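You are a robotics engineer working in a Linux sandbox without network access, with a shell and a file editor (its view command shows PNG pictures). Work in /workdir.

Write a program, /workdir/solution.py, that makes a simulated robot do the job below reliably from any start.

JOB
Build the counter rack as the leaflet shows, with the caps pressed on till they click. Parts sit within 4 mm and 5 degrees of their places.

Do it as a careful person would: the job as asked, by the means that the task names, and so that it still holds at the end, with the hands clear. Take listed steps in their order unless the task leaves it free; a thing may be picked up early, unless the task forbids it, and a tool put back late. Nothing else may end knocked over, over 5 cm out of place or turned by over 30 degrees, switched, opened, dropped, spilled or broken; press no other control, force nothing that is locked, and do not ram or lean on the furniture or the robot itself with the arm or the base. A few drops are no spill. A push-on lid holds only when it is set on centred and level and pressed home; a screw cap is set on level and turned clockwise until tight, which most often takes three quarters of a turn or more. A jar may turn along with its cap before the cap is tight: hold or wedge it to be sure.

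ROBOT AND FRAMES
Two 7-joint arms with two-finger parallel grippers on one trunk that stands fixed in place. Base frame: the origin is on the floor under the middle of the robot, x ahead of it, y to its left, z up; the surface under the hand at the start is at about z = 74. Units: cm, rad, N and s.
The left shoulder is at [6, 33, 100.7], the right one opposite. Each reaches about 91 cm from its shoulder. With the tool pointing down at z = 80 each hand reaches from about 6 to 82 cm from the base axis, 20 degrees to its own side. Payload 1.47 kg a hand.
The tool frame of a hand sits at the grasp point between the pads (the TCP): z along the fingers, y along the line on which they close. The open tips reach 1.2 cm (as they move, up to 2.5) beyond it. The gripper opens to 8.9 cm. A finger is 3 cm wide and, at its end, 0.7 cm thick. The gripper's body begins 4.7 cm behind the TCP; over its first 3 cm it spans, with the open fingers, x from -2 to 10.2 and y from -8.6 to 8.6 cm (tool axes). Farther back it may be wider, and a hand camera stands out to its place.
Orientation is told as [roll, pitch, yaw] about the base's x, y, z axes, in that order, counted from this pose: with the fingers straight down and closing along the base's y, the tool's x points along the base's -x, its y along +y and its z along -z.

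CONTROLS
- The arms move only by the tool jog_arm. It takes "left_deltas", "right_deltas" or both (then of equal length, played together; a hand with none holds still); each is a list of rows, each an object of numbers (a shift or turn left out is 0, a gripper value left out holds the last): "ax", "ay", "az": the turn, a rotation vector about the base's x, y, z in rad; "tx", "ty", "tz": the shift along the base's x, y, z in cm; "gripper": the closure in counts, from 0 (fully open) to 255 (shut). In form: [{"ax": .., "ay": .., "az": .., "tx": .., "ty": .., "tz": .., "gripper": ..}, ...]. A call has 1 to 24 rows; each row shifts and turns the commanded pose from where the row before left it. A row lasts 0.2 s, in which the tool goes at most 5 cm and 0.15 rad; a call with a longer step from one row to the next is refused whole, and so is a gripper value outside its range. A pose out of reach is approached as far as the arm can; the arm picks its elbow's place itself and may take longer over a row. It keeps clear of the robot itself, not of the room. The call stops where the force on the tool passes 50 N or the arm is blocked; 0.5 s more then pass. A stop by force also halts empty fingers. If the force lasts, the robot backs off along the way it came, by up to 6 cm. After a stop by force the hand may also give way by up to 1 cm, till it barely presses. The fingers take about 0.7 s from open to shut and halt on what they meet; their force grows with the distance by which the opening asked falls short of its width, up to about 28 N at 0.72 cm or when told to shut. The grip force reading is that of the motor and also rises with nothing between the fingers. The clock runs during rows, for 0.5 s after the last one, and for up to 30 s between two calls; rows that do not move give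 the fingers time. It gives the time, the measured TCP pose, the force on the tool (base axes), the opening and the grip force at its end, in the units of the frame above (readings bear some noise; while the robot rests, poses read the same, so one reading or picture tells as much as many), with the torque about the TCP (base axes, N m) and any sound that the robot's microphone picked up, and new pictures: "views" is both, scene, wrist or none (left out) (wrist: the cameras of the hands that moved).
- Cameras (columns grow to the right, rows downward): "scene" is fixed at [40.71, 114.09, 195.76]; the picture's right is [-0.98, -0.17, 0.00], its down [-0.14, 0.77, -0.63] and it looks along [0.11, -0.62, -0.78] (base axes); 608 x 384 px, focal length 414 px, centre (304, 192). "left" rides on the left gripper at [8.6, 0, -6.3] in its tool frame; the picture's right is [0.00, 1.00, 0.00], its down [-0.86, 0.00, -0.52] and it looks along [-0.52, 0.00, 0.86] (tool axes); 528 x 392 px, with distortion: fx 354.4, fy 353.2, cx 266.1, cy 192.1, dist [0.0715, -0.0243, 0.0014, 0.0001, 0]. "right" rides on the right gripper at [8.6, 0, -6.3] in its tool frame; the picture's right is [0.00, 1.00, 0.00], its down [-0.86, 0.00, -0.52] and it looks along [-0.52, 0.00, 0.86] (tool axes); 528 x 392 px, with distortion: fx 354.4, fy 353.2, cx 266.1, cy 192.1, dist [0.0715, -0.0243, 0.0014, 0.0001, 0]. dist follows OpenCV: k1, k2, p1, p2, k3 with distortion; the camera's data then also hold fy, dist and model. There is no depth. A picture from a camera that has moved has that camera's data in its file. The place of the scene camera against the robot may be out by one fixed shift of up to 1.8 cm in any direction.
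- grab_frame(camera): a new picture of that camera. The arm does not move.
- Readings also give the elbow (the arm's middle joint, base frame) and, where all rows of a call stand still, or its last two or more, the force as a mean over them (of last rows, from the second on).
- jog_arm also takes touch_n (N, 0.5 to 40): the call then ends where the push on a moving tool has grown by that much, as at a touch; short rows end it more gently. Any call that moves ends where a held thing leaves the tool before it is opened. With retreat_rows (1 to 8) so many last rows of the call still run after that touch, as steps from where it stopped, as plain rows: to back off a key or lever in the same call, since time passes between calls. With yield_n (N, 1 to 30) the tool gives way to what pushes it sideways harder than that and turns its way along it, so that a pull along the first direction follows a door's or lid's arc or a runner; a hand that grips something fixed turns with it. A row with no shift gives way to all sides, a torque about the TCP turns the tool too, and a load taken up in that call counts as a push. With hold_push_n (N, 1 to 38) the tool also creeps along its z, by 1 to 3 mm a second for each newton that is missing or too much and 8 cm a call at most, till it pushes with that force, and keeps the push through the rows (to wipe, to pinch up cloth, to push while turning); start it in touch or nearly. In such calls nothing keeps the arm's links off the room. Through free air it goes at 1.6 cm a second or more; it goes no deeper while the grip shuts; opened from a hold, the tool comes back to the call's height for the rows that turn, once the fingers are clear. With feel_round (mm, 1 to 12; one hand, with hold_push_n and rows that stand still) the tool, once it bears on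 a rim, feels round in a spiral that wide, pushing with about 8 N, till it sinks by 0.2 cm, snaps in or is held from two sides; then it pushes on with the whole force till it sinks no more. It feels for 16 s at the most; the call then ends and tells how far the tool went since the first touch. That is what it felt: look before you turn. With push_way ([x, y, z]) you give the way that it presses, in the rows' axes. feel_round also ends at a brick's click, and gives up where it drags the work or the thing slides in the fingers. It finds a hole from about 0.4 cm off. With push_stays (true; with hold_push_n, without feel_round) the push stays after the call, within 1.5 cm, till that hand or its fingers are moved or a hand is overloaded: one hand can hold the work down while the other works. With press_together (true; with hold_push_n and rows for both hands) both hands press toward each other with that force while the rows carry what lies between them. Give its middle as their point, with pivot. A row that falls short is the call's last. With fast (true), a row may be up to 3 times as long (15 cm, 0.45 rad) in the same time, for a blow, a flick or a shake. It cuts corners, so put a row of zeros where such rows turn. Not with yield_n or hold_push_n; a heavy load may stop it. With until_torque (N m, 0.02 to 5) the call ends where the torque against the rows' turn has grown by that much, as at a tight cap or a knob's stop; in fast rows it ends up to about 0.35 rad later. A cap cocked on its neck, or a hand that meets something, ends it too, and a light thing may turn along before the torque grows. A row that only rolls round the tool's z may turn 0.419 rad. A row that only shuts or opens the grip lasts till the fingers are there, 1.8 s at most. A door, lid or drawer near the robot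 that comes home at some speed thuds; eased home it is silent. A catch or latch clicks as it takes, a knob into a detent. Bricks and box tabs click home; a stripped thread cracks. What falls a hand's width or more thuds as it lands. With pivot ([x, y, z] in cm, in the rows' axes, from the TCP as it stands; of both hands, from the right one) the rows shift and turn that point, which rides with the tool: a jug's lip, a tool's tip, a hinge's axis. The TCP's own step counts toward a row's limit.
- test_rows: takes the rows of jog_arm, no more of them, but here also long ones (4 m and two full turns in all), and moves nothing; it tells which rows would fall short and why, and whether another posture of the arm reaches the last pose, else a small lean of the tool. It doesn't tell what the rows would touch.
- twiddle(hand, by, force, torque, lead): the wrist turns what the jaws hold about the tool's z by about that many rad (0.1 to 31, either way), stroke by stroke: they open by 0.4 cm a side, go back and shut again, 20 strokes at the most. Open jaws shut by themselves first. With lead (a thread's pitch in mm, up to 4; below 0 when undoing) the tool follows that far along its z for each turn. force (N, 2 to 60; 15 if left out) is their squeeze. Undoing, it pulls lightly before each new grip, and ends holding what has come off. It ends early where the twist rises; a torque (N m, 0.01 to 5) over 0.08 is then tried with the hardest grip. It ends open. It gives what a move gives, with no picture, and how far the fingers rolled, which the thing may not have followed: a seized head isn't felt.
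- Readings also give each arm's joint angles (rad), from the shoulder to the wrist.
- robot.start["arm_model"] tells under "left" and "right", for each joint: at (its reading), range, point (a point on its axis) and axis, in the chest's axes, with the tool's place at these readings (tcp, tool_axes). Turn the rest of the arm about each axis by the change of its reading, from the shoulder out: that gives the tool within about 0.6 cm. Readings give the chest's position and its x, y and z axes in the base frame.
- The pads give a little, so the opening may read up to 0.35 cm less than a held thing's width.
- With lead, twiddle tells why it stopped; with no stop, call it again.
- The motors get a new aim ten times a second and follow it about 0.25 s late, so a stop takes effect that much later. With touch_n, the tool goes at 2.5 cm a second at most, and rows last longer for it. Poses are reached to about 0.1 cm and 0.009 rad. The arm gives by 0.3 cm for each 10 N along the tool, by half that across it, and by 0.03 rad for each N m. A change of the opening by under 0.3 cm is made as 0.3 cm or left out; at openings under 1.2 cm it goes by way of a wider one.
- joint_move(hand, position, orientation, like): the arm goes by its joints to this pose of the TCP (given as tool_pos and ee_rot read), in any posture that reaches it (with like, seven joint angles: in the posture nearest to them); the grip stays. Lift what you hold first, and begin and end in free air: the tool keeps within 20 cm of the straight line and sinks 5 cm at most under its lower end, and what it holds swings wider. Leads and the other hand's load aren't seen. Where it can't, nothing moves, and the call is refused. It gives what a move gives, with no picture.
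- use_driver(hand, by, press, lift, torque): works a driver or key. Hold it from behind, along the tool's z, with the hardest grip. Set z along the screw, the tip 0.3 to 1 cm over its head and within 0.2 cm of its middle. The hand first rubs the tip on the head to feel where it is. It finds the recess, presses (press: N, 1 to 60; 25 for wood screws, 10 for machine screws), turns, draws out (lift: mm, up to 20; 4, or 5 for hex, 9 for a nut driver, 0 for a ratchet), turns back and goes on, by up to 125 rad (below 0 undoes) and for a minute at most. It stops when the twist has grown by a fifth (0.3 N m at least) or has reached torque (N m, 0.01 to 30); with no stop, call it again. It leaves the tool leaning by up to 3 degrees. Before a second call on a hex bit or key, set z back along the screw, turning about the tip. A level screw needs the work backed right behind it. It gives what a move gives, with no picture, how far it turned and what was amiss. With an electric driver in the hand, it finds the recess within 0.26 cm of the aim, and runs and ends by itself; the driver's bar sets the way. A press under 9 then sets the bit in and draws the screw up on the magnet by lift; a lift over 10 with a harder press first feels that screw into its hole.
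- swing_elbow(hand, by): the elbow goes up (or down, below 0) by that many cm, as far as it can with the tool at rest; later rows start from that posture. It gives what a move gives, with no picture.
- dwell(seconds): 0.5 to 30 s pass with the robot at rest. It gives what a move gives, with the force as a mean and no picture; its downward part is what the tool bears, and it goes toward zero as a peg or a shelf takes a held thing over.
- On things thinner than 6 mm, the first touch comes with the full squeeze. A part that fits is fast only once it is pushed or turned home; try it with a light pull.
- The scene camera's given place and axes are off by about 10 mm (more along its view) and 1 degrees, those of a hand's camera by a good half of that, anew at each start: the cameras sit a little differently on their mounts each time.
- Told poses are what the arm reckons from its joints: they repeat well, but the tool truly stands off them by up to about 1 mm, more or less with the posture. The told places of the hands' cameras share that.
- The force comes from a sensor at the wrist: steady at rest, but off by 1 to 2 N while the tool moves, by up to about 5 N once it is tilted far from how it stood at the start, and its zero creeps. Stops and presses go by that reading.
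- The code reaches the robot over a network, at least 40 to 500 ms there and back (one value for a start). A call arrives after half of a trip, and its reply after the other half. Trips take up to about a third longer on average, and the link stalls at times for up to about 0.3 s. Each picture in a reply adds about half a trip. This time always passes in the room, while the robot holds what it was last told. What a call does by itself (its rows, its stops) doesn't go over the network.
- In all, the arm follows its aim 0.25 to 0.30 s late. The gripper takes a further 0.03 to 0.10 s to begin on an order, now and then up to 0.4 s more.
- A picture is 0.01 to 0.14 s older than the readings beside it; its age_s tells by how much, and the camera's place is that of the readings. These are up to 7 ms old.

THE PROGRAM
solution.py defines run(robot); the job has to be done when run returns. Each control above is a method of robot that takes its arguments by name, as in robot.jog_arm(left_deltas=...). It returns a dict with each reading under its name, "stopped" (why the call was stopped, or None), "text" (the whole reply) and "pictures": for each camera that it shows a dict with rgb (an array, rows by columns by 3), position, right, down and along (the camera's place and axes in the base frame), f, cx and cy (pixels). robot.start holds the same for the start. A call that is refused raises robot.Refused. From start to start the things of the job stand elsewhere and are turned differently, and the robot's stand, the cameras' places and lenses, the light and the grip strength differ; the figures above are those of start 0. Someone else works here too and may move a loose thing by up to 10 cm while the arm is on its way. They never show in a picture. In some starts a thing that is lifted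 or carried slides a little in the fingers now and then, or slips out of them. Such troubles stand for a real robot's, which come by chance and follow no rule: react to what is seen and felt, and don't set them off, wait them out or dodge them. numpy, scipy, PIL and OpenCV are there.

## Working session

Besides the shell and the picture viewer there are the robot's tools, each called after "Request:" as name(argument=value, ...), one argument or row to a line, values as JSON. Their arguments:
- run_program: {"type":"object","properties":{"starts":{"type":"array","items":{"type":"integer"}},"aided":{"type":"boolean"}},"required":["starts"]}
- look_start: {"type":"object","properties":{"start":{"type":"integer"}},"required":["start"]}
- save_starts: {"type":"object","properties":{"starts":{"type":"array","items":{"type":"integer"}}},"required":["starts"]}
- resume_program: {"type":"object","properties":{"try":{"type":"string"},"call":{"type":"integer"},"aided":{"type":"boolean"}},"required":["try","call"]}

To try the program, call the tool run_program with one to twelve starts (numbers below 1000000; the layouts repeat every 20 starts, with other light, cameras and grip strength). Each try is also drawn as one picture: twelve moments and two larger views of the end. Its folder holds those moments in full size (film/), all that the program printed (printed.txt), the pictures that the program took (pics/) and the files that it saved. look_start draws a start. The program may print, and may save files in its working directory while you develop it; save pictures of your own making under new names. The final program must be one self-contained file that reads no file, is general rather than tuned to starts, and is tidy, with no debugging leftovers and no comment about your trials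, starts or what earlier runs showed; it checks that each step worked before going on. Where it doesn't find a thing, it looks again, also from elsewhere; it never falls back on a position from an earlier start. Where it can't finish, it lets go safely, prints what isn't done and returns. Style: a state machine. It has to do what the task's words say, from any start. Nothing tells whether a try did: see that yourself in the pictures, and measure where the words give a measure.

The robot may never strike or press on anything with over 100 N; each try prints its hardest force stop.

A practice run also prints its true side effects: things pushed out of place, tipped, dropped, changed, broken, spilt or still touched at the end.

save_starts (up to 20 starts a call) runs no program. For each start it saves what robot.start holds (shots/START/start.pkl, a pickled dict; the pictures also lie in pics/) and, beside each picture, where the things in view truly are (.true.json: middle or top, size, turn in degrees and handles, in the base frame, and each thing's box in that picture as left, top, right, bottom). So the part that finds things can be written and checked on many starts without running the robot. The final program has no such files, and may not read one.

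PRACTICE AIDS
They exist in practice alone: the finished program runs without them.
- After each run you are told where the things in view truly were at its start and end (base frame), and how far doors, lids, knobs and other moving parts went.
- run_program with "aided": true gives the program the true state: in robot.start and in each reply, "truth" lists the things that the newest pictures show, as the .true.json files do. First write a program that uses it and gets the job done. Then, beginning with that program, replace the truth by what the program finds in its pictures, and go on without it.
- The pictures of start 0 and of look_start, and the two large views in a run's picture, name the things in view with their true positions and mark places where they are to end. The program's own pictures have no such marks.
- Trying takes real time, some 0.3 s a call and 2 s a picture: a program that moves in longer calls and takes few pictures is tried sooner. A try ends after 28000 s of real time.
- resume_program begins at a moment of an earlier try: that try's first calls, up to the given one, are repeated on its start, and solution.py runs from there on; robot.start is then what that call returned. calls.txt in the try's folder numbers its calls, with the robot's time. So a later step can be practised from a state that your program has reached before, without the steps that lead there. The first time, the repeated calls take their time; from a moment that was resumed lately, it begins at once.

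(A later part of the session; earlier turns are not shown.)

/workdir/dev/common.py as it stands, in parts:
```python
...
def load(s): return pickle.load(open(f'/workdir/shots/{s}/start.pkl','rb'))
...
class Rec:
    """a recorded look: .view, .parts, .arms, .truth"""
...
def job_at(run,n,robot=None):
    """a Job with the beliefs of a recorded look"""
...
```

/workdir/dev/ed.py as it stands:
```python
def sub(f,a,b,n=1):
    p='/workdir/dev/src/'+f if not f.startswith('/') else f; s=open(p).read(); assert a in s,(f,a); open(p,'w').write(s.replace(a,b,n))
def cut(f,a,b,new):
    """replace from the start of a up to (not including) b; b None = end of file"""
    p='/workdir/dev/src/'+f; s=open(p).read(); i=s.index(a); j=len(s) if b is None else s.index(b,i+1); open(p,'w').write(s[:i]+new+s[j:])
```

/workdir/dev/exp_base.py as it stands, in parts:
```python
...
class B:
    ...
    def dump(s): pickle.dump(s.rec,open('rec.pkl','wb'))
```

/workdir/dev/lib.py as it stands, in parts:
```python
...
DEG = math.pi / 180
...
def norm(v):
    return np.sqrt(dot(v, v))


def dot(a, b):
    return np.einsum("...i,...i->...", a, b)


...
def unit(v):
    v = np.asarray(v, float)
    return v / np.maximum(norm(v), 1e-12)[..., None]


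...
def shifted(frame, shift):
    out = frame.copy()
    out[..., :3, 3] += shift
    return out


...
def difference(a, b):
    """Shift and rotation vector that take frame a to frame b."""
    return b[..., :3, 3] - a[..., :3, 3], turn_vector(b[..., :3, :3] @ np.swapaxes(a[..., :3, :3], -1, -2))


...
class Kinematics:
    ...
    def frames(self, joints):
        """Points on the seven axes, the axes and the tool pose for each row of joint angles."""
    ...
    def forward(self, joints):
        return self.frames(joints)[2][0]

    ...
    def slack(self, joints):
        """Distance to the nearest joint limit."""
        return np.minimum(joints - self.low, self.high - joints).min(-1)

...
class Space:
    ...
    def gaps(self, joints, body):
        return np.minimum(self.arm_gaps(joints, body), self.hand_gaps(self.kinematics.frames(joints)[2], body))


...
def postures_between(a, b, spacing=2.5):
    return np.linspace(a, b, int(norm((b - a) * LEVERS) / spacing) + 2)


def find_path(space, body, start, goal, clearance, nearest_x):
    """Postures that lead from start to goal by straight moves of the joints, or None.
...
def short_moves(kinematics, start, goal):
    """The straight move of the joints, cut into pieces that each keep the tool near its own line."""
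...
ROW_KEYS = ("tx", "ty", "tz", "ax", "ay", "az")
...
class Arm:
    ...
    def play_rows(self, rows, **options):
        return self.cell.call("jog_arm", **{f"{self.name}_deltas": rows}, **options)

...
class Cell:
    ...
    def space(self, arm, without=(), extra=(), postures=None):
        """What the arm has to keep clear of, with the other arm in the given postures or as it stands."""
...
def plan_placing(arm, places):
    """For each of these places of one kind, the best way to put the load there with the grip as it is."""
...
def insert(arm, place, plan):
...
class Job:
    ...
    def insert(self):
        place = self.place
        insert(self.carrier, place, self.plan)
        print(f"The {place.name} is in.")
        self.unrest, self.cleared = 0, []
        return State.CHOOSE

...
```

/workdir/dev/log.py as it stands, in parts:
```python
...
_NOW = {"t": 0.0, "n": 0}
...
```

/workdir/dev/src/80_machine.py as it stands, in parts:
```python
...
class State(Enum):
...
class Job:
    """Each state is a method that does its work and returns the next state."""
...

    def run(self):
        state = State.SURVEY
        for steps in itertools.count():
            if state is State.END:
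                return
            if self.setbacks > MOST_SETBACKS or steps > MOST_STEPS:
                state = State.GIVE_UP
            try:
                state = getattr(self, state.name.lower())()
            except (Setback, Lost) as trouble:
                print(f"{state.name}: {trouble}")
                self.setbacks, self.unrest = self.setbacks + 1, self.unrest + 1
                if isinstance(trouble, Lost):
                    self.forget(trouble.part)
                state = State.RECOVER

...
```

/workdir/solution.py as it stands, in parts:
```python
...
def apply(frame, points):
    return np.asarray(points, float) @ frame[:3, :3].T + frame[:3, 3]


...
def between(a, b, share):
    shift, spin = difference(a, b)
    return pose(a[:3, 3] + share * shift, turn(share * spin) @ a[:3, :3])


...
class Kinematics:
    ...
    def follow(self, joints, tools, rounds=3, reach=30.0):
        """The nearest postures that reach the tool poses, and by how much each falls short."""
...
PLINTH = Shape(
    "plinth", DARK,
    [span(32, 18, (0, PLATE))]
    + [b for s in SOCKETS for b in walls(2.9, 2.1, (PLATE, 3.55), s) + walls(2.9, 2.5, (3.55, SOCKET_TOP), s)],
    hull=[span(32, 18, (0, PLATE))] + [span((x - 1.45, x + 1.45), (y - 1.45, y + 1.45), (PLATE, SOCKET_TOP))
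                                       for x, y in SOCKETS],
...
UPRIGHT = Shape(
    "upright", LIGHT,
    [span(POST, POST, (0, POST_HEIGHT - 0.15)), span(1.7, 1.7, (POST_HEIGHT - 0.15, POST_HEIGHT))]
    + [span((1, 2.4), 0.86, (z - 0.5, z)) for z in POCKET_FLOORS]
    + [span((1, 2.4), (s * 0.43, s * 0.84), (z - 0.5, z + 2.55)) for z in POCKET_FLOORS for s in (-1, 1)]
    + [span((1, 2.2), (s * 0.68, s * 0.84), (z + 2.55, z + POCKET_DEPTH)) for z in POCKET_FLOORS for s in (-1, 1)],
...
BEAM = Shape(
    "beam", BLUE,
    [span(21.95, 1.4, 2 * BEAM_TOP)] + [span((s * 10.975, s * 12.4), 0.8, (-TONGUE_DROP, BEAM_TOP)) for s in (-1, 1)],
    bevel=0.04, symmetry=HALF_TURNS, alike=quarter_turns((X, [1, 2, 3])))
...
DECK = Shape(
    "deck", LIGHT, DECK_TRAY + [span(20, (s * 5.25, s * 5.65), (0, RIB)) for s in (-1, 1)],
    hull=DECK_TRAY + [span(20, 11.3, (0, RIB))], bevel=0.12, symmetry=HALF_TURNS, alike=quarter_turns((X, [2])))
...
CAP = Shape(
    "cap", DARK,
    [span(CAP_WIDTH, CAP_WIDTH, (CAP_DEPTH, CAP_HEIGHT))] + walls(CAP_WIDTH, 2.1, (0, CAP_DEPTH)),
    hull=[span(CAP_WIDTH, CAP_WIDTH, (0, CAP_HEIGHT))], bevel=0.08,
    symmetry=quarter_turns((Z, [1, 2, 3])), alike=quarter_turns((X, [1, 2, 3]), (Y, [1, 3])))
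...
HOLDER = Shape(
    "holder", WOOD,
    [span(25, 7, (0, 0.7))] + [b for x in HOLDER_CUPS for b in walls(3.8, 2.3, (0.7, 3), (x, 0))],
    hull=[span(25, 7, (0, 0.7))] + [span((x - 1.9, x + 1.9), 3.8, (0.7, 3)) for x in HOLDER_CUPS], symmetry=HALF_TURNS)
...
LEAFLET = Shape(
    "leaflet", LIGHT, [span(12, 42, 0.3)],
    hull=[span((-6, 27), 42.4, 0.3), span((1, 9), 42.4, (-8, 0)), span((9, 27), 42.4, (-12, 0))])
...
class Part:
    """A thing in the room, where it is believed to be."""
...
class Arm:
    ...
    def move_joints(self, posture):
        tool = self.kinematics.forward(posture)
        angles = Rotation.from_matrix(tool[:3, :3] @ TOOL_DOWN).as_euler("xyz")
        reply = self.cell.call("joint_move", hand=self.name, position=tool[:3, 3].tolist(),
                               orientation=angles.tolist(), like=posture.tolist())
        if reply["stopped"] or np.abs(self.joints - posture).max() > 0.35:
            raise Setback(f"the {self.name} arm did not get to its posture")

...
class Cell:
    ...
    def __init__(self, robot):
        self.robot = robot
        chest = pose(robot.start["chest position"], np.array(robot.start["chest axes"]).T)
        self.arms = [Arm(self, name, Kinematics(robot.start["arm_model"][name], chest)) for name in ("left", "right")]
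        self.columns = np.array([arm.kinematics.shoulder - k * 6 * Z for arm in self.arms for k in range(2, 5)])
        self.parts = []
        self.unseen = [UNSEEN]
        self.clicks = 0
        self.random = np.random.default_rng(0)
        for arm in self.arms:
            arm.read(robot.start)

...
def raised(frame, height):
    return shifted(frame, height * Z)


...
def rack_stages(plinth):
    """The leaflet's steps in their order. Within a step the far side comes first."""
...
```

```bash
cd /workdir && dev/sl 008_start12 160 182; echo; dev/sl 008_start12 222 240; echo; dev/sl 008_start9 284 312; echo; dev/sl 008_start0 236 256
```

```text
[160 226s] load d [-0.03 -0.02 -0.05] [-0.02 0.03 -0.01] sup 0.67 n 55 err [-0.26 0.04 -0.02] tilt 0.2/0
[160 226s] work: load d [0.01 -0.03 0] [-0.05 0.01 0.07] goal d [0 0.09 0] [0 0 -0.03] to goal d [-0.01 0.03 -2.37] [-0.12 0.17 0.01] err [-0.22 0.04 0.02] tilt 0.2/0 err [-0.16 -0.04 0] til
[161 228s] jog_arm left 2 [0.06 -0.02 1.18 -0.01 0.01 0] -> [76.8 -3.64 90.97] F [-1.1 0.8 -1.] op 2.01
[163 228s] load d [-0.07 0.03 -0.09] [0.09 -0.11 0.09] sup 0.65 n 55 err [-0.22 0.09 0.02] tilt 0.2/0
[163 228s] work: load d [-0.03 0.06 -0.03] [0.1 -0.07 0.15] goal d [-0.01 -0.14 0] [0 0 -0.05] to goal d [-0.01 -0.03 -3.52] [0.2 -0.12 -0.14] err [-0.18 0.12 0.07] tilt 0.2/0 err [-0.16 -0.
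[164 230s] jog_arm left 1 [-0.04 -0.07 0.07 0 0 0] -> [76.73 -3.7 91.02] F [-1. 0.9 -1.1] op 2.01
[164 230s] !! INSERT the far right upright does not go in (np.float64(0.6543254262990036), np.float64(55.2))
[165 233s] jog_arm left 3 [-0.01 0.11 5.46 0 -0.01 0.01] -> [76.78 -3.65 96.58] F [-1.2 0.9 -1.2] op 2.01
[166 234s] jog_arm left 1 [-0.08 0.05 -0.16 0 0.01 0] -> [76.65 -3.6 96.35] F [-0.7 1. -1.2] op 2.01
[166 234s] SET_DOWN
[166 234s] set down left [37.62 -22.67 74.] [0 0 1.] cost 1.0
[167 239s] joint_move left 0 -> [58.64 -13.14 100.27] F [-1.5 0.8 -1.] op 2.01 
[169 242s] joint_move right 0 -> [45.12 -50.09 113.44] F [0.2 -0.2 -0.5] op 1.53 
[170 242s] !! SET_DOWN joint_move was refused: it found no way there; nothing moved (np.float64(0.6543254262990036), np.float64(55.2))
[170 242s] SET_DOWN
[170 242s] set down left [51.16 -7.24 74.] [0 0 1.] cost 0.8
[171 247s] joint_move left 0 -> [50.64 -7.24 92.28] F [-1.4 0.6 -1.] op 2.01 
[172 247s] load d [-0.05 -0.05 -0.03] [-0.13 0.4 0.17] sup 0.69 n 55 err [-0.16 0.05 0.05] tilt 0.5/0
[173 249s] jog_arm left 1 [-0.16 0.01 -0.01 0 -0.01 0] -> [50.33 -7.23 92.2] F [-1. 1.2 -1.2] op 2.01
[174 252s] jog_arm left 5 [0.15 0 -4.93 0 0 0] -> [50.5 -7.25 87.26] F [-0.9 1.1 -0.7] op 2.01
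[175 254s] jog_arm left 5 [-0.02 0.02 -1.29 0 0 0] -> [50.53 -7.29 86.25] F [-1.8 1.1 2.9] op 2.01
[176 255s] jog_arm left 1 [0 0 0 0 0 0] 166 -> [50.49 -7.27 86.] F [-1.5 0.8 -0.1] op 3.13
[177 259s] jog_arm left 9 [-5.69 0.64 5.79 0 0 0] -> [44.79 -6.63 91.69] F [-1. 1.1 0.1] op 3.13
[178 259s] loose upright d [0.07 -0.09 0] [0 0 -1.43] sup 0.65 n 97 err [-0.21 0.07 0.05] tilt 0.0/0
[179 261s] jog_arm left 1 [0.01 0 0.1 0 0 0] -> [44.82 -6.62 91.87] F [-1.1 1.3 -0.2] op 3.13
[179 261s] pick left upright [51.23 -7.33 84.75] cost 3.7 at [0 0.97 20.46] z [0 -0.97 -0.26] y [1. 0 0] 2.0
[180 264s] joint_move left 0 -> [42.57 -6.58 96.52] F [-0.9 2.3 0] op 3.13 
[181 266s] jog_arm left 1 [0 0 0 0 0 0] 94 -> [42.56 -6.6 96.52] F [-0.9 2.3 0.1] op 5.64
[182 266s] loose upright d [0.2 -0.02 0] [0 0 1.22] sup 0.44 n 54 err [-0.03 0.06 0.05] tilt 0.0/0

[222 325s] !! INSERT joint_move was refused: it found no way there; nothing moved (np.float64(0.6609935621068646), np.float64(14.0))
[222 325s] insert left near left upright cost 1.2 drop 0.0
[224 327s] joint_move right 0 -> [42.92 -53.51 108.69] F [0.3 -0.2 0.3] op 1.53 
[225 327s] !! INSERT joint_move was refused: it found no way there; nothing moved (np.float64(0.6609935621068646), np.float64(14.0))
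[225 327s] SET_DOWN
[225 327s] set down left [46.69 53.71 74.] [0 0 1.] cost 0.8
[226 331s] joint_move left 0 -> [47.26 53.5 93.] F [1.4 0.1 -1.1] op 2.01 
[227 331s] load d [0.01 -0.03 1.6] [-0.14 -0.31 -0.01] sup 0.78 n 14 err [0.21 -0.07 0.84] tilt 0.4/1
[228 332s] jog_arm left 2 [0.04 -0.03 -1.59 0 0.01 0] -> [47.28 53.38 91.45] F [0.8 -0.1 -0.9] op 2.01
[229 335s] jog_arm left 6 [0.02 0.09 -5.04 0 0 0] -> [47.22 53.49 86.31] F [0.8 0.1 -1.2] op 2.01
[230 337s] jog_arm left 5 [0.08 -0.02 -1.2 0 0 0] -> [47.38 53.47 86.22] F [0.7 -0.2 -0.5] op 2.01 STOP stopped in row 3 (left hand): touch
[231 338s] jog_arm left 1 [0 0 0 0 0 0] 166 -> [47.38 53.47 86.21] F [0.8 -0.3 -0.4] op 3.13
[232 342s] jog_arm left 9 [5.12 -2.2 5.75 0 0 0] -> [52.38 51.31 91.95] F [0.9 0 0.2] op 3.13
[233 342s] loose upright d [0.14 -0.01 0] [0 0 0.04] sup 0.64 n 28 err [0.19 -0.12 0.05] tilt 0.0/0
[234 343s] jog_arm left 1 [0.12 -0.04 0.01 0 0 0] -> [52.54 51.32 91.94] F [1. 0 0.3] op 3.13
[234 343s] pick left upright [46.83 53.7 84.75] cost 2.4 at [-0.26 0 17.47] z [0.26 0 -0.97] y [0 1. 0] 2.0
[235 346s] joint_move left 0 -> [54.42 48.69 102.44] F [0.8 -0.4 -0.8] op 3.13 
[236 349s] joint_move left 0 -> [49.04 52.72 99.22] F [0.1 -0.3 -0.5] op 3.13 
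[237 351s] jog_arm left 1 [0 0 0 0 0 0] 94 -> [48.98 52.79 99.22] F [-0.1 0 -0.5] op 5.64
[238 351s] loose upright d [-0.16 0.07 0] [0 0 -0.21] sup 0.53 n 56 err [0.03 -0.05 0.05] tilt 0.0/0
[239 353s] jog_arm left 4 [-0.93 0.37 -3.12 0 0 0] -> [47.97 53.13 96.13] F [0.3 -0.2 -0.2] op 5.64
[240 356s] jog_arm left 5 [-1.06 0.53 -4.66 0 0 -0.01] -> [46.95 53.64 91.38] F [0.1 0 -0.2] op 5.64

[284 394s] loose upright d [-0.27 -0.05 0] [0 0 0.82] sup 0.71 n 135 err [-0.2 0.03 0.05] tilt 0.0/0
[285 396s] jog_arm left 3 [2.48 0.05 -1.62 0 0 0.02] -> [85.43 48.73 88.39] F [2.8 -0.3 -2.2] op 5.64
[286 399s] jog_arm left 5 [4.17 0.43 -2.39 -0.01 0 0] -> [89.57 49.24 85.98] F [2.7 -0.5 -2.1] op 5.64
[287 400s] jog_arm left 1 [0 0 0 0 0 0] 255 -> [89.61 49.26 86.] F [3.2 -0.4 -2.] op 2.01
[288 403s] jog_arm left 3 [0 0 4.5 0 0 0] -> [89.61 49.26 90.44] F [2.4 -0.7 -3.7] op 2.01
[289 403s] load d [-0.06 -0.06 0.14] [-0.14 -0.01 -0.64] sup 0.52 n 46 err [-0.14 0 0.12] tilt 0.4/0
[289 403s] insert left near right upright cost 1.5 drop 0.0
[290 406s] joint_move right 0 -> [45.39 -43.95 112.18] F [0.4 0.1 -0.6] op 1.43 
[292 407s] joint_move right 0 -> [38.74 -56.44 114.62] F [1. -0.1 -0.5] op 1.43 
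[293 407s] !! INSERT joint_move was refused: it found no way there; nothing moved (np.float64(0.5207060667914947), np.float64(46.400000000000006))
[293 407s] insert left near right upright cost 1.5 drop 0.0
[295 409s] joint_move right 0 -> [42.79 -49.66 113.57] F [0.4 -0.1 -0.7] op 1.43 
[296 409s] !! INSERT joint_move was refused: it found no way there; nothing moved (np.float64(0.5207060667914947), np.float64(46.400000000000006))
[296 409s] insert left near right upright cost 1.5 drop 0.0
[298 411s] joint_move right 0 -> [41.35 -47.5 115.23] F [0.6 0.2 -0.7] op 1.43 
[299 411s] !! INSERT joint_move was refused: it found no way there; nothing moved (np.float64(0.5207060667914947), np.float64(46.400000000000006))
[299 411s] SET_DOWN
[299 411s] set down left [61.74 37.88 74.] [0 0 1.] cost 1.1
[300 415s] joint_move left 0 -> [75.28 39.84 94.85] F [3.3 -0.3 -3.] op 2.01 
[301 417s] joint_move left 0 -> [60.94 37.73 91.9] F [3.3 -0.1 -3.6] op 2.01 
[302 417s] load d [-0.02 -0.12 -0.05] [-0.05 0.14 0] sup 0.55 n 47 err [-0.16 -0.11 0.14] tilt 0.2/0
[303 418s] jog_arm left 1 [0.01 0.07 0.01 0 0 0] -> [60.93 37.76 91.81] F [2.8 -0.3 -3.7] op 2.01
[304 421s] jog_arm left 5 [0.02 0.04 -4.9 0 0 0] -> [60.98 37.75 86.95] F [3.2 -0.1 -3.7] op 2.01
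[305 423s] jog_arm left 5 [-0.03 0.05 -1.34 0 0 0] -> [60.97 37.84 86.04] F [2.9 -0.2 -2.4] op 2.01 STOP stopped in row 5 (left hand): touch
[306 424s] jog_arm left 1 [0 0 0 0 0 0] 166 -> [60.97 37.83 86.03] F [2.9 -0.3 -2.3] op 3.13
[307 428s] jog_arm left 9 [-6.69 -1.77 4.03 0 0 0] -> [54.23 35.98 90.06] F [2.8 0 -2.] op 3.13
[308 428s] loose upright d [0.04 0.14 0] [0 0 1.75] sup 0.74 n 131 err [-0.22 -0.01 0.05] tilt 0.0/0
[309 429s] jog_arm left 1 [0.05 0.08 0 0 0 0] -> [54.32 36.16 90.03] F [3. -0.1 -2.3] op 3.13
[309 429s] pick left upright [61.78 38.02 84.75] cost 2.2 at [0 0.87 10.3] z [0 -0.87 -0.5] y [-1. 0 0] 2.0
[310 431s] joint_move left 0 -> [54.32 35.83 88.35] F [2.8 -0.1 -2.3] op 3.13 
[311 433s] jog_arm left 1 [0 0 0 0 0 0] 94 -> [54.31 35.81 88.34] F [2.7 0 -2.1] op 5.64
[312 433s] loose upright d [0.04 -0.01 0] [0 0 0.29] sup 0.69 n 125 err [-0.18 -0.02 0.05] tilt 0.0/0

[236 434s] jog_arm left 1 [0 0 0 0 0 0] 94 -> [65.88 59.86 84.99] F [-0.2 -0.3 -0.5] op 5.63
[237 434s] loose upright d [-0.03 0.02 0] [0 0 -0.17] sup 0.49 n 42 err [-0.05 0.09 0] tilt 90.0/90
[238 437s] jog_arm left 4 [-0.03 0.08 -3.24 0 0 0] -> [65.83 59.95 81.74] F [-0.3 -0.1 -0.6] op 5.63
[239 440s] jog_arm left 5 [0.02 -0.01 -4.79 0 0 0] -> [65.87 59.92 76.92] F [-0.3 -0.1 -0.5] op 5.63
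[240 442s] jog_arm left 1 [0 0 0 0 0 0] 255 -> [65.86 60.02 76.94] F [-0.3 -0.1 -0.4] op 2.0
[241 444s] jog_arm left 3 [0 0 4.5 0 0 0] -> [65.89 59.98 81.44] F [-0.2 0.2 -1.4] op 2.0
[242 444s] load d [-0.18 0.45 0.46] [-1.36 -0.29 -0.12] sup 0.64 n 33 err [-0.21 0.61 0.16] tilt 88.4/90
[242 444s] HAND_OVER
[242 444s] handover from left at [-0.87 0 12.] z [0.87 0 -0.5] y [0 -1. 0]
[243 448s] joint_move left 0 -> [54.24 21.95 100.81] F [-0.6 0 -1.5] op 2.0 
[245 452s] joint_move right 0 -> [42.87 -51.9 112.38] F [0.5 0.4 0.3] op 1.43 
[246 452s] !! HAND_OVER joint_move was refused: it found no way there; nothing moved (np.float64(0.6434265935243451), np.float64(33.4))
[246 452s] HAND_OVER
[246 452s] handover from left at [-0.71 0 12.21] z [0.71 0 -0.71] y [0 1. 0]
[247 456s] joint_move left 0 -> [44.87 -1. 103.15] F [-0.3 0 -1.4] op 2.0 
[248 459s] joint_move left 0 -> [53.81 3.36 89.13] F [-0.7 -0.3 -1.1] op 2.0 
[249 460s] jog_arm right 1 [0 0 0 0 0 0] 140 -> [42.98 -51.89 112.36] F [0.5 0.6 0.1] op 3.96
[250 463s] joint_move right 0 -> [46.29 -12.43 91.57] F [0.7 0.8 -0.4] op 3.96 
[252 463s] load d [0.39 -0.01 -0.18] [-0.78 -0.19 -2.74] sup 0.44 n 33 err [-0.49 0.16 0.01] tilt 79.8/80
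[253 467s] jog_arm right 4 [0.31 3.36 -0.33 -0.02 0 -0.05] -> [46.6 -9.1 91.26] F [1.1 0.5 -0.1] op 3.96
[254 470s] jog_arm right 5 [0.83 4.73 -0.52 0 0 0] -> [47.47 -4.32 90.78] F [1.1 0.8 -0.3] op 3.96
[255 471s] jog_arm right 1 [0 0 0 0 0 0] 255 -> [47.45 -4.34 90.77] F [1.1 0.7 -0.3] op 2.0
[256 473s] jog_arm left 1 [0 0 0 0 0 0] 140 -> [53.83 3.35 89.13] F [-0.8 -0.3 -0.1] op 4.05
```

```bash
cd /workdir && cat dev/build.py && cat > tmp/c1.py <<'EOF'
import sys; sys.path.insert(0,'/workdir/dev')
from common import *; import lib as L; from lib import *
import base64, pickle
np.set_printoptions(precision=2,suppress=True,linewidth=200)
j=job_at('008_start12',215); c=j.cell; a=c.arms[0]
print(a.tool, a.grip, a.joints)
for p in c.parts: print(p.shape.name,p.centre,p.done)
print(c.arms[1].tool[:3,3])
pl=j.place; print(pl.name)
plan=plan_placing(a,[pl])[0]; print(plan.joints, a.kinematics.forward(plan.joints))
path=find_path(c.space(a),a.body,a.joints,plan.joints,2.8,33.); print(path)
Q=np.linspace(path[0],path[-1],11); print(c.space(a).gaps(Q,a.body)); print(a.kinematics.frames(Q)[2][:,:3,3])
EOF
python3 tmp/c1.py
```

```text
import glob,sys
def source(upto=None):
    fs=sorted(glob.glob('/workdir/dev/src/*.py'))
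    if upto: fs=[f for f in fs if f.split('/')[-1][:2]<=upto]
    return '\n\n\n'.join(open(f).read().strip('\n') for f in fs)+'\n'
if __name__=='__main__':
    extra=''.join('\n\n'+open(f).read() for f in sys.argv[1:])
    s=source()
    open('/workdir/dev/lib.py','w').write(s)
    open('/workdir/solution.py','w').write(s+extra)
[[ 0.05 -1.   -0.04 74.69]
 [-0.71 -0.07  0.7  60.61]
 [-0.7  -0.   -0.71 90.65]
 [ 0.    0.    0.    1.  ]] [[-0.71  0.   -0.71  8.13]
 [ 0.    1.   -0.    0.  ]
 [ 0.71  0.   -0.71  9.13]
 [ 0.    0.    0.    1.  ]] [-0.09  1.05 -0.18  0.81 -0.65  1.26 -1.48]
plinth [70.88 10.07 75.9 ] True
deck [ 65.58 -43.61  75.4 ] False
deck [70.69 36.97 75.4 ] False
beam [ 69.01 -15.01  75.1 ] False
beam [ 70.99 -24.4   75.1 ] False
beam [ 67.85 -18.8   75.1 ] False
beam [ 70.01 -11.01  75.1 ] False
holder [70.53 53.27 75.5 ] False
leaflet [ 90.85 -15.5   79.5 ] False
upright [77.42 -3.5  85.87] True
upright [74.65 61.31 89.19] False
upright [88.98 24.5  84.75] False
upright [77.51 23.51 86.01] True
cap [45.28 13.67 74.9 ] False
cap [55.9  24.06 74.9 ] False
cap [54.04 11.75 74.9 ] False
cap [50.1   3.47 74.9 ] False
[ 73.14 -13.79  88.69]
near left upright
[-0.28  0.46  0.2   1.59  0.73  1.28  1.19] [[-0.    1.    0.   64.34]
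 [ 0.71  0.   -0.71 24.25]
 [-0.71  0.   -0.71 96.41]
 [ 0.    0.    0.    1.  ]]
[array([-0.2 ,  0.84, -0.07,  0.93, -0.4 ,  1.3 , -1.32]), array([-0.28,  0.46,  0.2 ,  1.59,  0.73,  1.28,  1.19])]
[4. 4. 4. 4. 4. 4. 4. 4. 4. 4. 4.]
[[71.92 58.28 95.08]
 [71.35 55.08 93.7 ]
 [70.75 51.68 92.72]
 [70.09 48.13 92.11]
 [69.4  44.52 91.87]
 [68.65 40.89 91.98]
 [67.86 37.3  92.4 ]
 [67.02 33.81 93.1 ]
 [66.15 30.44 94.03]
 [65.25 27.25 95.15]
 [64.34 24.25 96.41]]
```

```bash
cd /workdir && cat > dev/resume.py <<'EOF'
"""resume.py RUN N [addon.py]: solution.py that takes up the beliefs of snapshot N (state entry after call N) of a run"""
import sys,pickle,base64,os,subprocess,glob
sys.path.insert(0,'/workdir/dev')
from common import *
run,n=sys.argv[1],int(sys.argv[2])
f=f'/workdir/runs/{run}/snap/{n}.pkl'
if os.path.exists(f): d=pickle.load(open(f,'rb'))
else:
    r=Rec(run,n); j=job_at(run,n); import lib as L
    other=[k for k in range(n-1,0,-1) if os.path.exists(f'/workdir/runs/{run}/rec/{k}.pkl') and Rec(run,k).h!=r.h][0]
    cams={x.h:(x.d['error'],x.d['tone']) for x in (r,Rec(run,other))}
    d=dict(parts=[(p.shape.name,p.frame,p.done) for p in j.cell.parts],places=[j.cell.parts.index(p.part) if p.part else None for p in j.places],
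           arms={a.name:dict(grip=a.grip,load=j.cell.parts.index(a.load) if a.load else None,pinch=a.opening,way_back=[],error=cams[a.name][0],tone=cams[a.name][1]) for a in j.cell.arms},last_seen=[])
def plain(x):
    if isinstance(x,np.ndarray): return x.tolist()
    if isinstance(x,dict): return {k:plain(v) for k,v in x.items()}
    if isinstance(x,(list,tuple)): return [plain(v) for v in x]
    return x.item() if isinstance(x,np.generic) else x
d['model']=load(int(run.split('start')[1])%20)['arm_model']
open('/workdir/tmp/_resume.py','w').write('_SNAP = '+repr(plain(d))+'''
def _restored(robot):
    start = dict(robot.dwell(seconds=0.5)); start["arm_model"] = _SNAP["model"]
    class R:
        Refused = robot.Refused
        def __getattr__(s, name): return getattr(robot, name)
    r = R(); r.start = start
    job = Job(r); cell = job.cell; cell.unseen = []
    SH = {x.name: x for x in (PLINTH, UPRIGHT, BEAM, DECK, CAP, HOLDER, LEAFLET)}
    for name, frame, done in _SNAP["parts"]:
        cell.parts.append(Part(SH[name], np.array(frame))); cell.parts[-1].done = done
    job.stages = rack_stages(next(p for p in cell.parts if p.shape is PLINTH)); job.surveys = 3
    for place, k in zip(job.places, _SNAP["places"]): place.part = None if k is None else cell.parts[k]
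    job.last_seen = [np.array(v) for v in _SNAP["last_seen"]]
    for arm in cell.arms:
        d = _SNAP["arms"][arm.name]; arm.camera.error, arm.camera.table_tone = np.array(d["error"]), np.array(d["tone"])
        arm.way_back = [np.array(v) for v in d["way_back"]]
        if d["load"] is not None:
            arm.load, arm.grip, arm.pinch = cell.parts[d["load"]], np.array(d["grip"]), d["pinch"]; arm.load.frame = arm.tool @ arm.grip
    _NOW["n"] = %d + 1
    return job
def run(robot):
    _restored(robot).run(State.RECOVER)
'''%n)
subprocess.run(['python3','/workdir/dev/build.py','/workdir/dev/log.py','/workdir/tmp/_resume.py',*sys.argv[3:]])
EOF
cat > tmp/e1.py <<'EOF'
def run(robot):
    job=_restored(robot); cell=job.cell; a=cell.arms[0]; K=a.kinematics
    def mv(q):
        try: a.move_joints(q); return True
        except Setback as e:
            if "no way" not in str(e): print("   ", e)
            return False
    def near_q(T,q=None):
        q=a.joints if q is None else q; T0=K.forward(q)
        for s in np.linspace(0,1,12)[1:]: q=K.follow(q,between(T0,T,s)[None],5)[0][0]
        return q
    def gap(q): return cell.space(a).gaps(q[None],a.body)[0]
    def bottom(q): return apply(K.forward(q)@a.grip,np.zeros(3))
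    q0=a.joints.copy(); T0=a.tool.copy(); goal=np.array([-0.28,0.46,0.2,1.59,0.73,1.28,1.19])
    for s in (1,.75,.5,.4,.3,.2,.1):
        q=q0+s*(goal-q0); ok=mv(q); print("share",s,bottom(q),ok)
        if ok: print("  back",mv(q0))
    for h in (1,2,4,7):
        q=near_q(raised(K.forward((q0+goal)/2),h),(q0+goal)/2); ok=mv(q); print("half raised",h,bottom(q),ok)
        if ok: print("  back",mv(q0)); break
    def at(x,y,z): T=T0.copy(); T[:3,3]+=np.array([x,y,z])-apply(T0@a.grip,np.zeros(3)); return T
    for name,(x,y) in dict(table=(45,50),deck=(70.7,37)).items():
        print(name,"high",mv(near_q(at(x,y,90)))); qh=a.joints.copy()
        for z in ((74.6,75.2,76,77,78,79,80) if name=="table" else (75.8,77,78,79,80,81,82,83)):
            ok=mv(near_q(at(x,y,z),qh)); print("  ",z,ok)
            if ok: print("  up",mv(qh)); break
    print("through the deck")
    for z in (78,79,80,81,82,84):
        if not mv(near_q(at(50,42,z))): print("  no start",z); continue
        q=near_q(at(86,42,z)); low=min(bottom(v)[2] for v in np.linspace(a.joints,q,15)); ok=mv(q); print("  ",z,"lowest %.1f"%low,ok)
        if ok: break
EOF
python3 - <<'EOF'
import sys; sys.path.insert(0,'/workdir/dev')
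from ed import *
sub('80_machine.py','''    def run(self):
        state = State.SURVEY
''','''    def run(self, state=State.SURVEY):
''')
EOF
python3 dev/resume.py 008_start12 215 tmp/e1.py && python3 -c "import solution"
```

```text
(no output)
```

Request:
resume_program(
  try="008_start12",
  call=214,
  aided=true,
)

```text
start 12: the program ran to its end; ended at 352 s after 24 calls; force stops 0; side effects: upright is still touched; picture: runs/009_start12/film.png
truly, at the start (base frame, cm): rack upright middle [54.0, 57.9, 84.7], turned -50.0 degrees; rack beam middle [70.0, -11.0, 75.1], turned -4.0 degrees; rack upright middle [88.4, 24.9, 84.7], turned 136.0 degrees; rack beam middle [69.0, -15.0, 75.1], turned 0.0 degrees; rack upright middle [46.9, 34.2, 84.7], turned -107.0 degrees; rack beam middle [67.8, -18.8, 75.1], turned -3.0 degrees; rack upright middle [74.7, 62.2, 84.7], turned 92.0 degrees; rack beam middle [71.0, -24.4, 75.1], turned 2.0 degrees; rack deck middle [70.7, 36.8, 75.4], turned 1.0 degrees; rack deck middle [65.6, -43.5, 75.4], turned 153.0 degrees; upright cap middle [55.9, 24.0, 74.9], turned -134.0 degrees; upright cap middle [45.3, 13.6, 74.9], turned 39.0 degrees; upright cap middle [50.1, 3.4, 74.9], turned -83.0 degrees; upright cap middle [54.1, 11.7, 74.9], turned 58.0 degrees; upright holder middle [70.5, 53.0, 75.5], turned -90.0 degrees
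truly, at the end (base frame, cm): rack upright middle [77.5, 22.8, 85.9], turned -89.0 degrees; rack beam middle [70.0, -11.0, 75.1], turned -4.0 degrees; rack upright middle [88.4, 24.9, 84.7], turned 136.0 degrees; rack beam middle [69.0, -15.0, 75.1], turned 0.0 degrees; rack upright middle [77.5, -2.8, 85.9], turned 90.0 degrees; rack upright middle [76.9, 44.9, 86.4], turned 106.0 degrees; rack deck middle [70.7, 36.8, 75.4], turned 1.0 degrees; rack deck middle [65.6, -43.5, 75.4], turned 153.0 degrees; upright cap middle [55.9, 24.0, 74.9], turned -134.0 degrees; upright cap middle [45.3, 13.6, 74.9], turned 39.0 degrees; upright cap middle [50.1, 3.4, 74.9], turned -83.0 degrees; upright cap middle [54.1, 11.7, 74.9], turned 58.0 degrees; upright holder middle [70.5, 53.0, 75.5], turned -90.0 degrees; counter rack leaflet middle [97.0, -15.4, 87.3], turned -89.0 degrees; rack plinth middle [71.0, 10.0, 75.9], turned -90.0 degrees
share 1 [64.3  23.36 84.41] False
share 0.75 [71.76 32.91 82.7 ] False
share 0.5 [76.53 40.27 82.81] False
share 0.4 [77.36 42.89 82.88] True
  back True
share 0.3 [77.54 45.58 82.9 ] True
  back True
share 0.2 [77.13 48.5  82.96] True
  back True
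share 0.1 [76.22 51.77 83.19] True
  back True
half raised 1 [76.53 40.27 83.81] False
half raised 2 [76.53 40.27 84.81] False
half raised 4 [76.53 40.27 86.81] False
half raised 7 [76.53 40.27 89.81] False
table high True
   74.6 True
  up True
deck high True
   75.8 True
  up True
through the deck
   78 lowest 76.9 True
```

```bash
cd /workdir && ls runs/009_start12 && cat > tmp/e1.py <<'EOF'
def run(robot):
    job=_restored(robot); cell=job.cell; a=cell.arms[0]; K=a.kinematics
    def mv(q):
        try: a.move_joints(q); return True
        except Setback as e:
            if "no way" not in str(e): print("   ", e)
            return False
    q0=a.joints.copy(); T0=a.tool.copy(); goal=np.array([-0.28,0.46,0.2,1.59,0.73,1.28,1.19]); print(q0)
    for k in range(7):
        q=q0.copy(); q[k]+=.6*(goal-q0)[k]
        if K.forward(q)[2,3]<90 : print("skip",k); continue
        ok=mv(q); print("joint",k,q[k],ok, mv(q0) if ok else "")
    for s in (.4,.45,.5,.55,.6,.7,.8,.9,1):
        q=q0+s*(goal-q0); ok=mv(q); print("share",s,q,ok)
        if not ok:
            shift,spin=difference(a.tool,K.forward(q)); row=dict(zip(ROW_KEYS,map(float,np.r_[shift,spin]/6)))
            print(robot.test_rows(left_deltas=[row]*6)["text"][:400])
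            r=a.play_rows([row]*6); print("   jog",r["stopped"],a.joints,norm(difference(a.tool,K.forward(q))[0]))
    print("all the way back",mv(q0))
EOF
python3 dev/resume.py 008_start12 215 tmp/e1.py
```

```text
calls.txt
film
film.png
log.txt
printed.txt
solution.py
```

Request:
resume_program(
  try="008_start12",
  call=214,
  aided=true,
)

```text
start 12: the program ran to its end; ended at 349 s after 23 calls; force stops 0; side effects: upright is still touched; picture: runs/010_start12/film.png
truly, at the start (base frame, cm): rack upright middle [54.0, 57.9, 84.7], turned -50.0 degrees; rack beam middle [70.0, -11.0, 75.1], turned -4.0 degrees; rack upright middle [88.4, 24.9, 84.7], turned 136.0 degrees; rack beam middle [69.0, -15.0, 75.1], turned 0.0 degrees; rack upright middle [46.9, 34.2, 84.7], turned -107.0 degrees; rack beam middle [67.8, -18.8, 75.1], turned -3.0 degrees; rack upright middle [74.7, 62.2, 84.7], turned 92.0 degrees; rack beam middle [71.0, -24.4, 75.1], turned 2.0 degrees; rack deck middle [70.7, 36.8, 75.4], turned 1.0 degrees; rack deck middle [65.6, -43.5, 75.4], turned 153.0 degrees; upright cap middle [55.9, 24.0, 74.9], turned -134.0 degrees; upright cap middle [45.3, 13.6, 74.9], turned 39.0 degrees; upright cap middle [50.1, 3.4, 74.9], turned -83.0 degrees; upright cap middle [54.1, 11.7, 74.9], turned 58.0 degrees; upright holder middle [70.5, 53.0, 75.5], turned -90.0 degrees
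truly, at the end (base frame, cm): rack upright middle [77.5, 22.8, 85.9], turned -89.0 degrees; rack beam middle [70.0, -11.0, 75.1], turned -4.0 degrees; rack upright middle [88.4, 24.9, 84.7], turned 136.0 degrees; rack beam middle [69.0, -15.0, 75.1], turned 0.0 degrees; rack upright middle [77.5, -2.8, 85.9], turned 90.0 degrees; rack upright middle [64.3, 22.4, 95.2], turned -91.0 degrees; rack deck middle [70.7, 36.8, 75.4], turned 1.0 degrees; rack deck middle [65.6, -43.5, 75.4], turned 153.0 degrees; upright cap middle [55.9, 24.0, 74.9], turned -134.0 degrees; upright cap middle [45.3, 13.6, 74.9], turned 39.0 degrees; upright cap middle [50.1, 3.4, 74.9], turned -83.0 degrees; upright cap middle [54.1, 11.7, 74.9], turned 58.0 degrees; counter rack leaflet middle [97.0, -15.4, 87.3], turned -89.0 degrees; rack plinth middle [71.0, 10.0, 75.9], turned -90.0 degrees; upright holder middle [70.5, 53.0, 75.5], turned -90.0 degrees
[-0.19  0.84 -0.07  0.92 -0.4   1.31 -1.32]
joint 0 -0.24480000000000002 True True
joint 1 0.6132 True True
joint 2 0.09120000000000002 True True
skip 3
joint 4 0.27759999999999996 True True
joint 5 1.2908 True True
joint 6 0.1856 True True
share 0.4 [-0.23  0.69  0.04  1.19  0.05  1.3  -0.32] True
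share 0.45 [-0.23  0.67  0.05  1.22  0.11  1.29 -0.19] True
share 0.5 [-0.24  0.65  0.06  1.26  0.16  1.29 -0.07] True
share 0.55 [-0.24  0.63  0.08  1.29  0.22  1.29  0.06] True
share 0.6 [-0.24  0.61  0.09  1.32  0.28  1.29  0.19] True
share 0.7 [-0.25  0.57  0.12  1.39  0.39  1.29  0.44] True
share 0.8 [-0.26  0.54  0.15  1.46  0.5   1.29  0.69] True
share 0.9 [-0.27  0.5   0.17  1.52  0.62  1.28  0.94] True
share 1 [-0.28  0.46  0.2   1.59  0.73  1.28  1.19] True
all the way back False
```

```bash
cd /workdir && cat > tmp/e1.py <<'EOF'
def run(robot):
    job=_restored(robot); cell=job.cell; a=cell.arms[0]; K=a.kinematics; rng=np.random.default_rng(1); D=[]
    def mv(q):
        q0=a.joints.copy()
        try: a.move_joints(q); ok=1
        except Setback as e: ok=0 if "no way" in str(e) else 2
        D.append((q0,q,ok,a.joints.copy())); _pk.dump((D,a.grip),open("moves.pkl","wb")); return ok
    mv(K.follow(a.joints,shifted(a.tool,np.array([-8,-8,14.]))[None],20)[0][0])
    while len(D)<110:
        q=a.joints+rng.normal(size=7)*(0.3,.3,.3,.35,.7,.5,1.2)*rng.uniform(.3,1.3)
        if K.slack(q)<.2: continue
        p=K.forward(q)[:3,3]
        if not (40<p[0]<75 and 5<p[1]<60 and 92<p[2]<125): continue
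        if len(short_moves(K,a.joints,q))>1 or cell.space(a).gaps(postures_between(a.joints,q),a.body).min()<3: continue
        if mv(q)==2: print("other posture"); 
    print([d[2] for d in D])
EOF
python3 dev/resume.py 008_start12 215 tmp/e1.py
```

```text
(no output)
```

Request:
resume_program(
  try="008_start12",
  call=214,
  aided=true,
)

```text
start 12: the program ran to its end; ended at 522 s after 111 calls; force stops 0; side effects: upright is still touched; picture: runs/011_start12/film.png
truly, at the start (base frame, cm): rack upright middle [54.0, 57.9, 84.7], turned -50.0 degrees; rack beam middle [70.0, -11.0, 75.1], turned -4.0 degrees; rack upright middle [88.4, 24.9, 84.7], turned 136.0 degrees; rack beam middle [69.0, -15.0, 75.1], turned 0.0 degrees; rack upright middle [46.9, 34.2, 84.7], turned -107.0 degrees; rack beam middle [67.8, -18.8, 75.1], turned -3.0 degrees; rack upright middle [74.7, 62.2, 84.7], turned 92.0 degrees; rack beam middle [71.0, -24.4, 75.1], turned 2.0 degrees; rack deck middle [70.7, 36.8, 75.4], turned 1.0 degrees; rack deck middle [65.6, -43.5, 75.4], turned 153.0 degrees; upright cap middle [55.9, 24.0, 74.9], turned -134.0 degrees; upright cap middle [45.3, 13.6, 74.9], turned 39.0 degrees; upright cap middle [50.1, 3.4, 74.9], turned -83.0 degrees; upright cap middle [54.1, 11.7, 74.9], turned 58.0 degrees; upright holder middle [70.5, 53.0, 75.5], turned -90.0 degrees
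truly, at the end (base frame, cm): rack upright middle [77.5, 22.8, 85.9], turned -89.0 degrees; rack beam middle [70.0, -11.0, 75.1], turned -4.0 degrees; rack upright middle [88.4, 24.9, 84.7], turned 136.0 degrees; rack beam middle [69.0, -15.0, 75.1], turned 0.0 degrees; rack upright middle [77.5, -2.8, 85.9], turned 90.0 degrees; rack upright middle [56.5, 33.5, 110.1], turned -41.0 degrees; rack deck middle [70.7, 36.8, 75.4], turned 1.0 degrees; rack deck middle [65.6, -43.5, 75.4], turned 153.0 degrees; upright cap middle [55.9, 24.0, 74.9], turned -134.0 degrees; upright cap middle [45.3, 13.6, 74.9], turned 39.0 degrees; upright cap middle [50.1, 3.4, 74.9], turned -83.0 degrees; upright cap middle [54.1, 11.7, 74.9], turned 58.0 degrees; counter rack leaflet middle [97.0, -15.4, 87.3], turned -89.0 degrees; rack plinth middle [71.0, 10.0, 75.9], turned -90.0 degrees; upright holder middle [70.5, 53.0, 75.5], turned -90.0 degrees
[1, 1, 1, 1, 1, 1, 0, 1, 0, 1, 1, 1, 1, 1, 1, 1, 1, 1, 1, 1, 1, 1, 1, 1, 1, 1, 1, 1, 1, 1, 1, 1, 1, 1, 1, 1, 1, 1, 1, 1, 1, 1, 1, 1, 1, 1, 1, 1, 1, 1, 1, 1, 1, 1, 1, 1, 1, 1, 1, 1, 1, 1, 1, 1, 1, 1, 1, 1, 1, 1, 1, 1, 1, 1, 1, 1, 1, 1, 1, 1, 1, 1, 1, 1, 1, 1, 1, 1, 1, 1, 1, 0, 1, 1, 1, 0, 1, 1, 1, 1, 1, 1, 1, 1, 1, 1, 1, 1, 1, 1]
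```

```bash
cd /workdir && cat > tmp/c2.py <<'EOF'
import sys; sys.path.insert(0,'/workdir/dev')
from common import *; import lib as L; from lib import *
np.set_printoptions(precision=2,suppress=True,linewidth=200)
j=job_at('008_start12',215); K=j.cell.arms[0].kinematics
D,grip=pickle.load(open('runs/011_start12/moves.pkl','rb'))
q0=np.array([-0.19,0.84,-0.07,0.92,-0.4,1.31,-1.32]); g=np.array([-0.28,0.46,0.2,1.59,0.73,1.28,1.19])
D=D+[(q0,q0+s*(g-q0),ok,None) for s,ok in ((.3,1),(.4,1),(.5,0),(.75,0),(1,0))]
rows=[]
def ang(a,b): return np.degrees(np.arccos(np.clip(dot(unit(a),unit(b)),-1,1)))
for a,b,ok,_ in D:
    T=K.frames(np.linspace(a,b,21))[2]; up=T[:,2,:3]; P=T[:,:3,3]
    tilt=ang(up,up[0]); zt=ang(T[:,:3,2],-Z); zz=ang(T[:,:3,2],T[0,:3,2])
    sl=np.array([between(T[0],T[-1],s) for s in np.linspace(0,1,21)])
    dev=norm(difference(sl,T)[1]).max()/DEG
    rows.append((ok,tilt[-1],tilt.max()-tilt[-1],np.minimum(tilt,ang(up,up[-1])).max(),dev,zt.max()-max(zt[0],zt[-1]),zz.max()-zz[-1],min(P[0,2],P[-1,2])-P[:,2].min(),norm(P-sl[:,:3,3]).max(),np.abs(a-b).max(),norm(P[0]-P[-1])))
R=np.array(rows); print('ok tiltEnd overshoot minEnds dev ztilt zz sink astray dq dist')
print(R[R[:,0]==0]); print(R[R[:,0]==1].max(0)); A=R[R[:,0]==1]; print(A[np.argsort(-A[:,2])[:6]]); print(R[-5:-3])
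EOF
python3 tmp/c2.py
```

```text
ok tiltEnd overshoot minEnds dev ztilt zz sink astray dq dist
[[  0.    58.19   0.    30.06   5.22   0.     0.     0.     1.21   1.1   16.42]
 [  0.    23.48   3.    13.3   11.65   0.     0.     0.04   1.18   2.5   21.1 ]
 [  0.   114.32   0.    64.     6.23   0.     0.     0.     0.4    2.3   14.55]
 [  0.    76.83   2.41  58.83 179.72   1.63   0.     0.     5.22   1.93   2.12]
 [  0.    29.22   0.    18.1    6.56   0.     0.     0.09   1.24   1.25  17.96]
 [  0.    26.72   2.81  26.33  15.33   0.     0.     1.57   2.49   1.88  26.73]
 [  0.    22.6    6.93  29.52  28.78   0.     0.     3.41   3.89   2.51  34.83]]
[  1.   113.87   2.22  57.36  19.68   0.57   0.     1.15   7.57   1.99  42.41]
[[ 1.   41.26  2.22 40.17 19.68  0.    0.    0.64  7.57  1.7  25.91]
 [ 1.    0.05  0.    0.02  0.07  0.    0.    0.    0.84  0.43 18.03]
 [ 1.   23.41  0.   11.78  1.17  0.    0.    0.    0.47  0.44  9.  ]
 [ 1.   26.79  0.   13.6   1.58  0.    0.    0.28  0.85  0.46 18.79]
 [ 1.    7.75  0.    3.76  2.06  0.    0.    0.    0.87  0.52 10.59]
 [ 1.   10.79  0.    5.3   0.22  0.    0.    0.    0.18  0.51  9.45]]
[[ 1.   23.09  0.   12.22  2.32  0.    0.    0.    0.49  0.75 10.73]
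 [ 1.   27.16  0.   15.21  4.16  0.    0.    0.    0.83  1.   14.35]]
```

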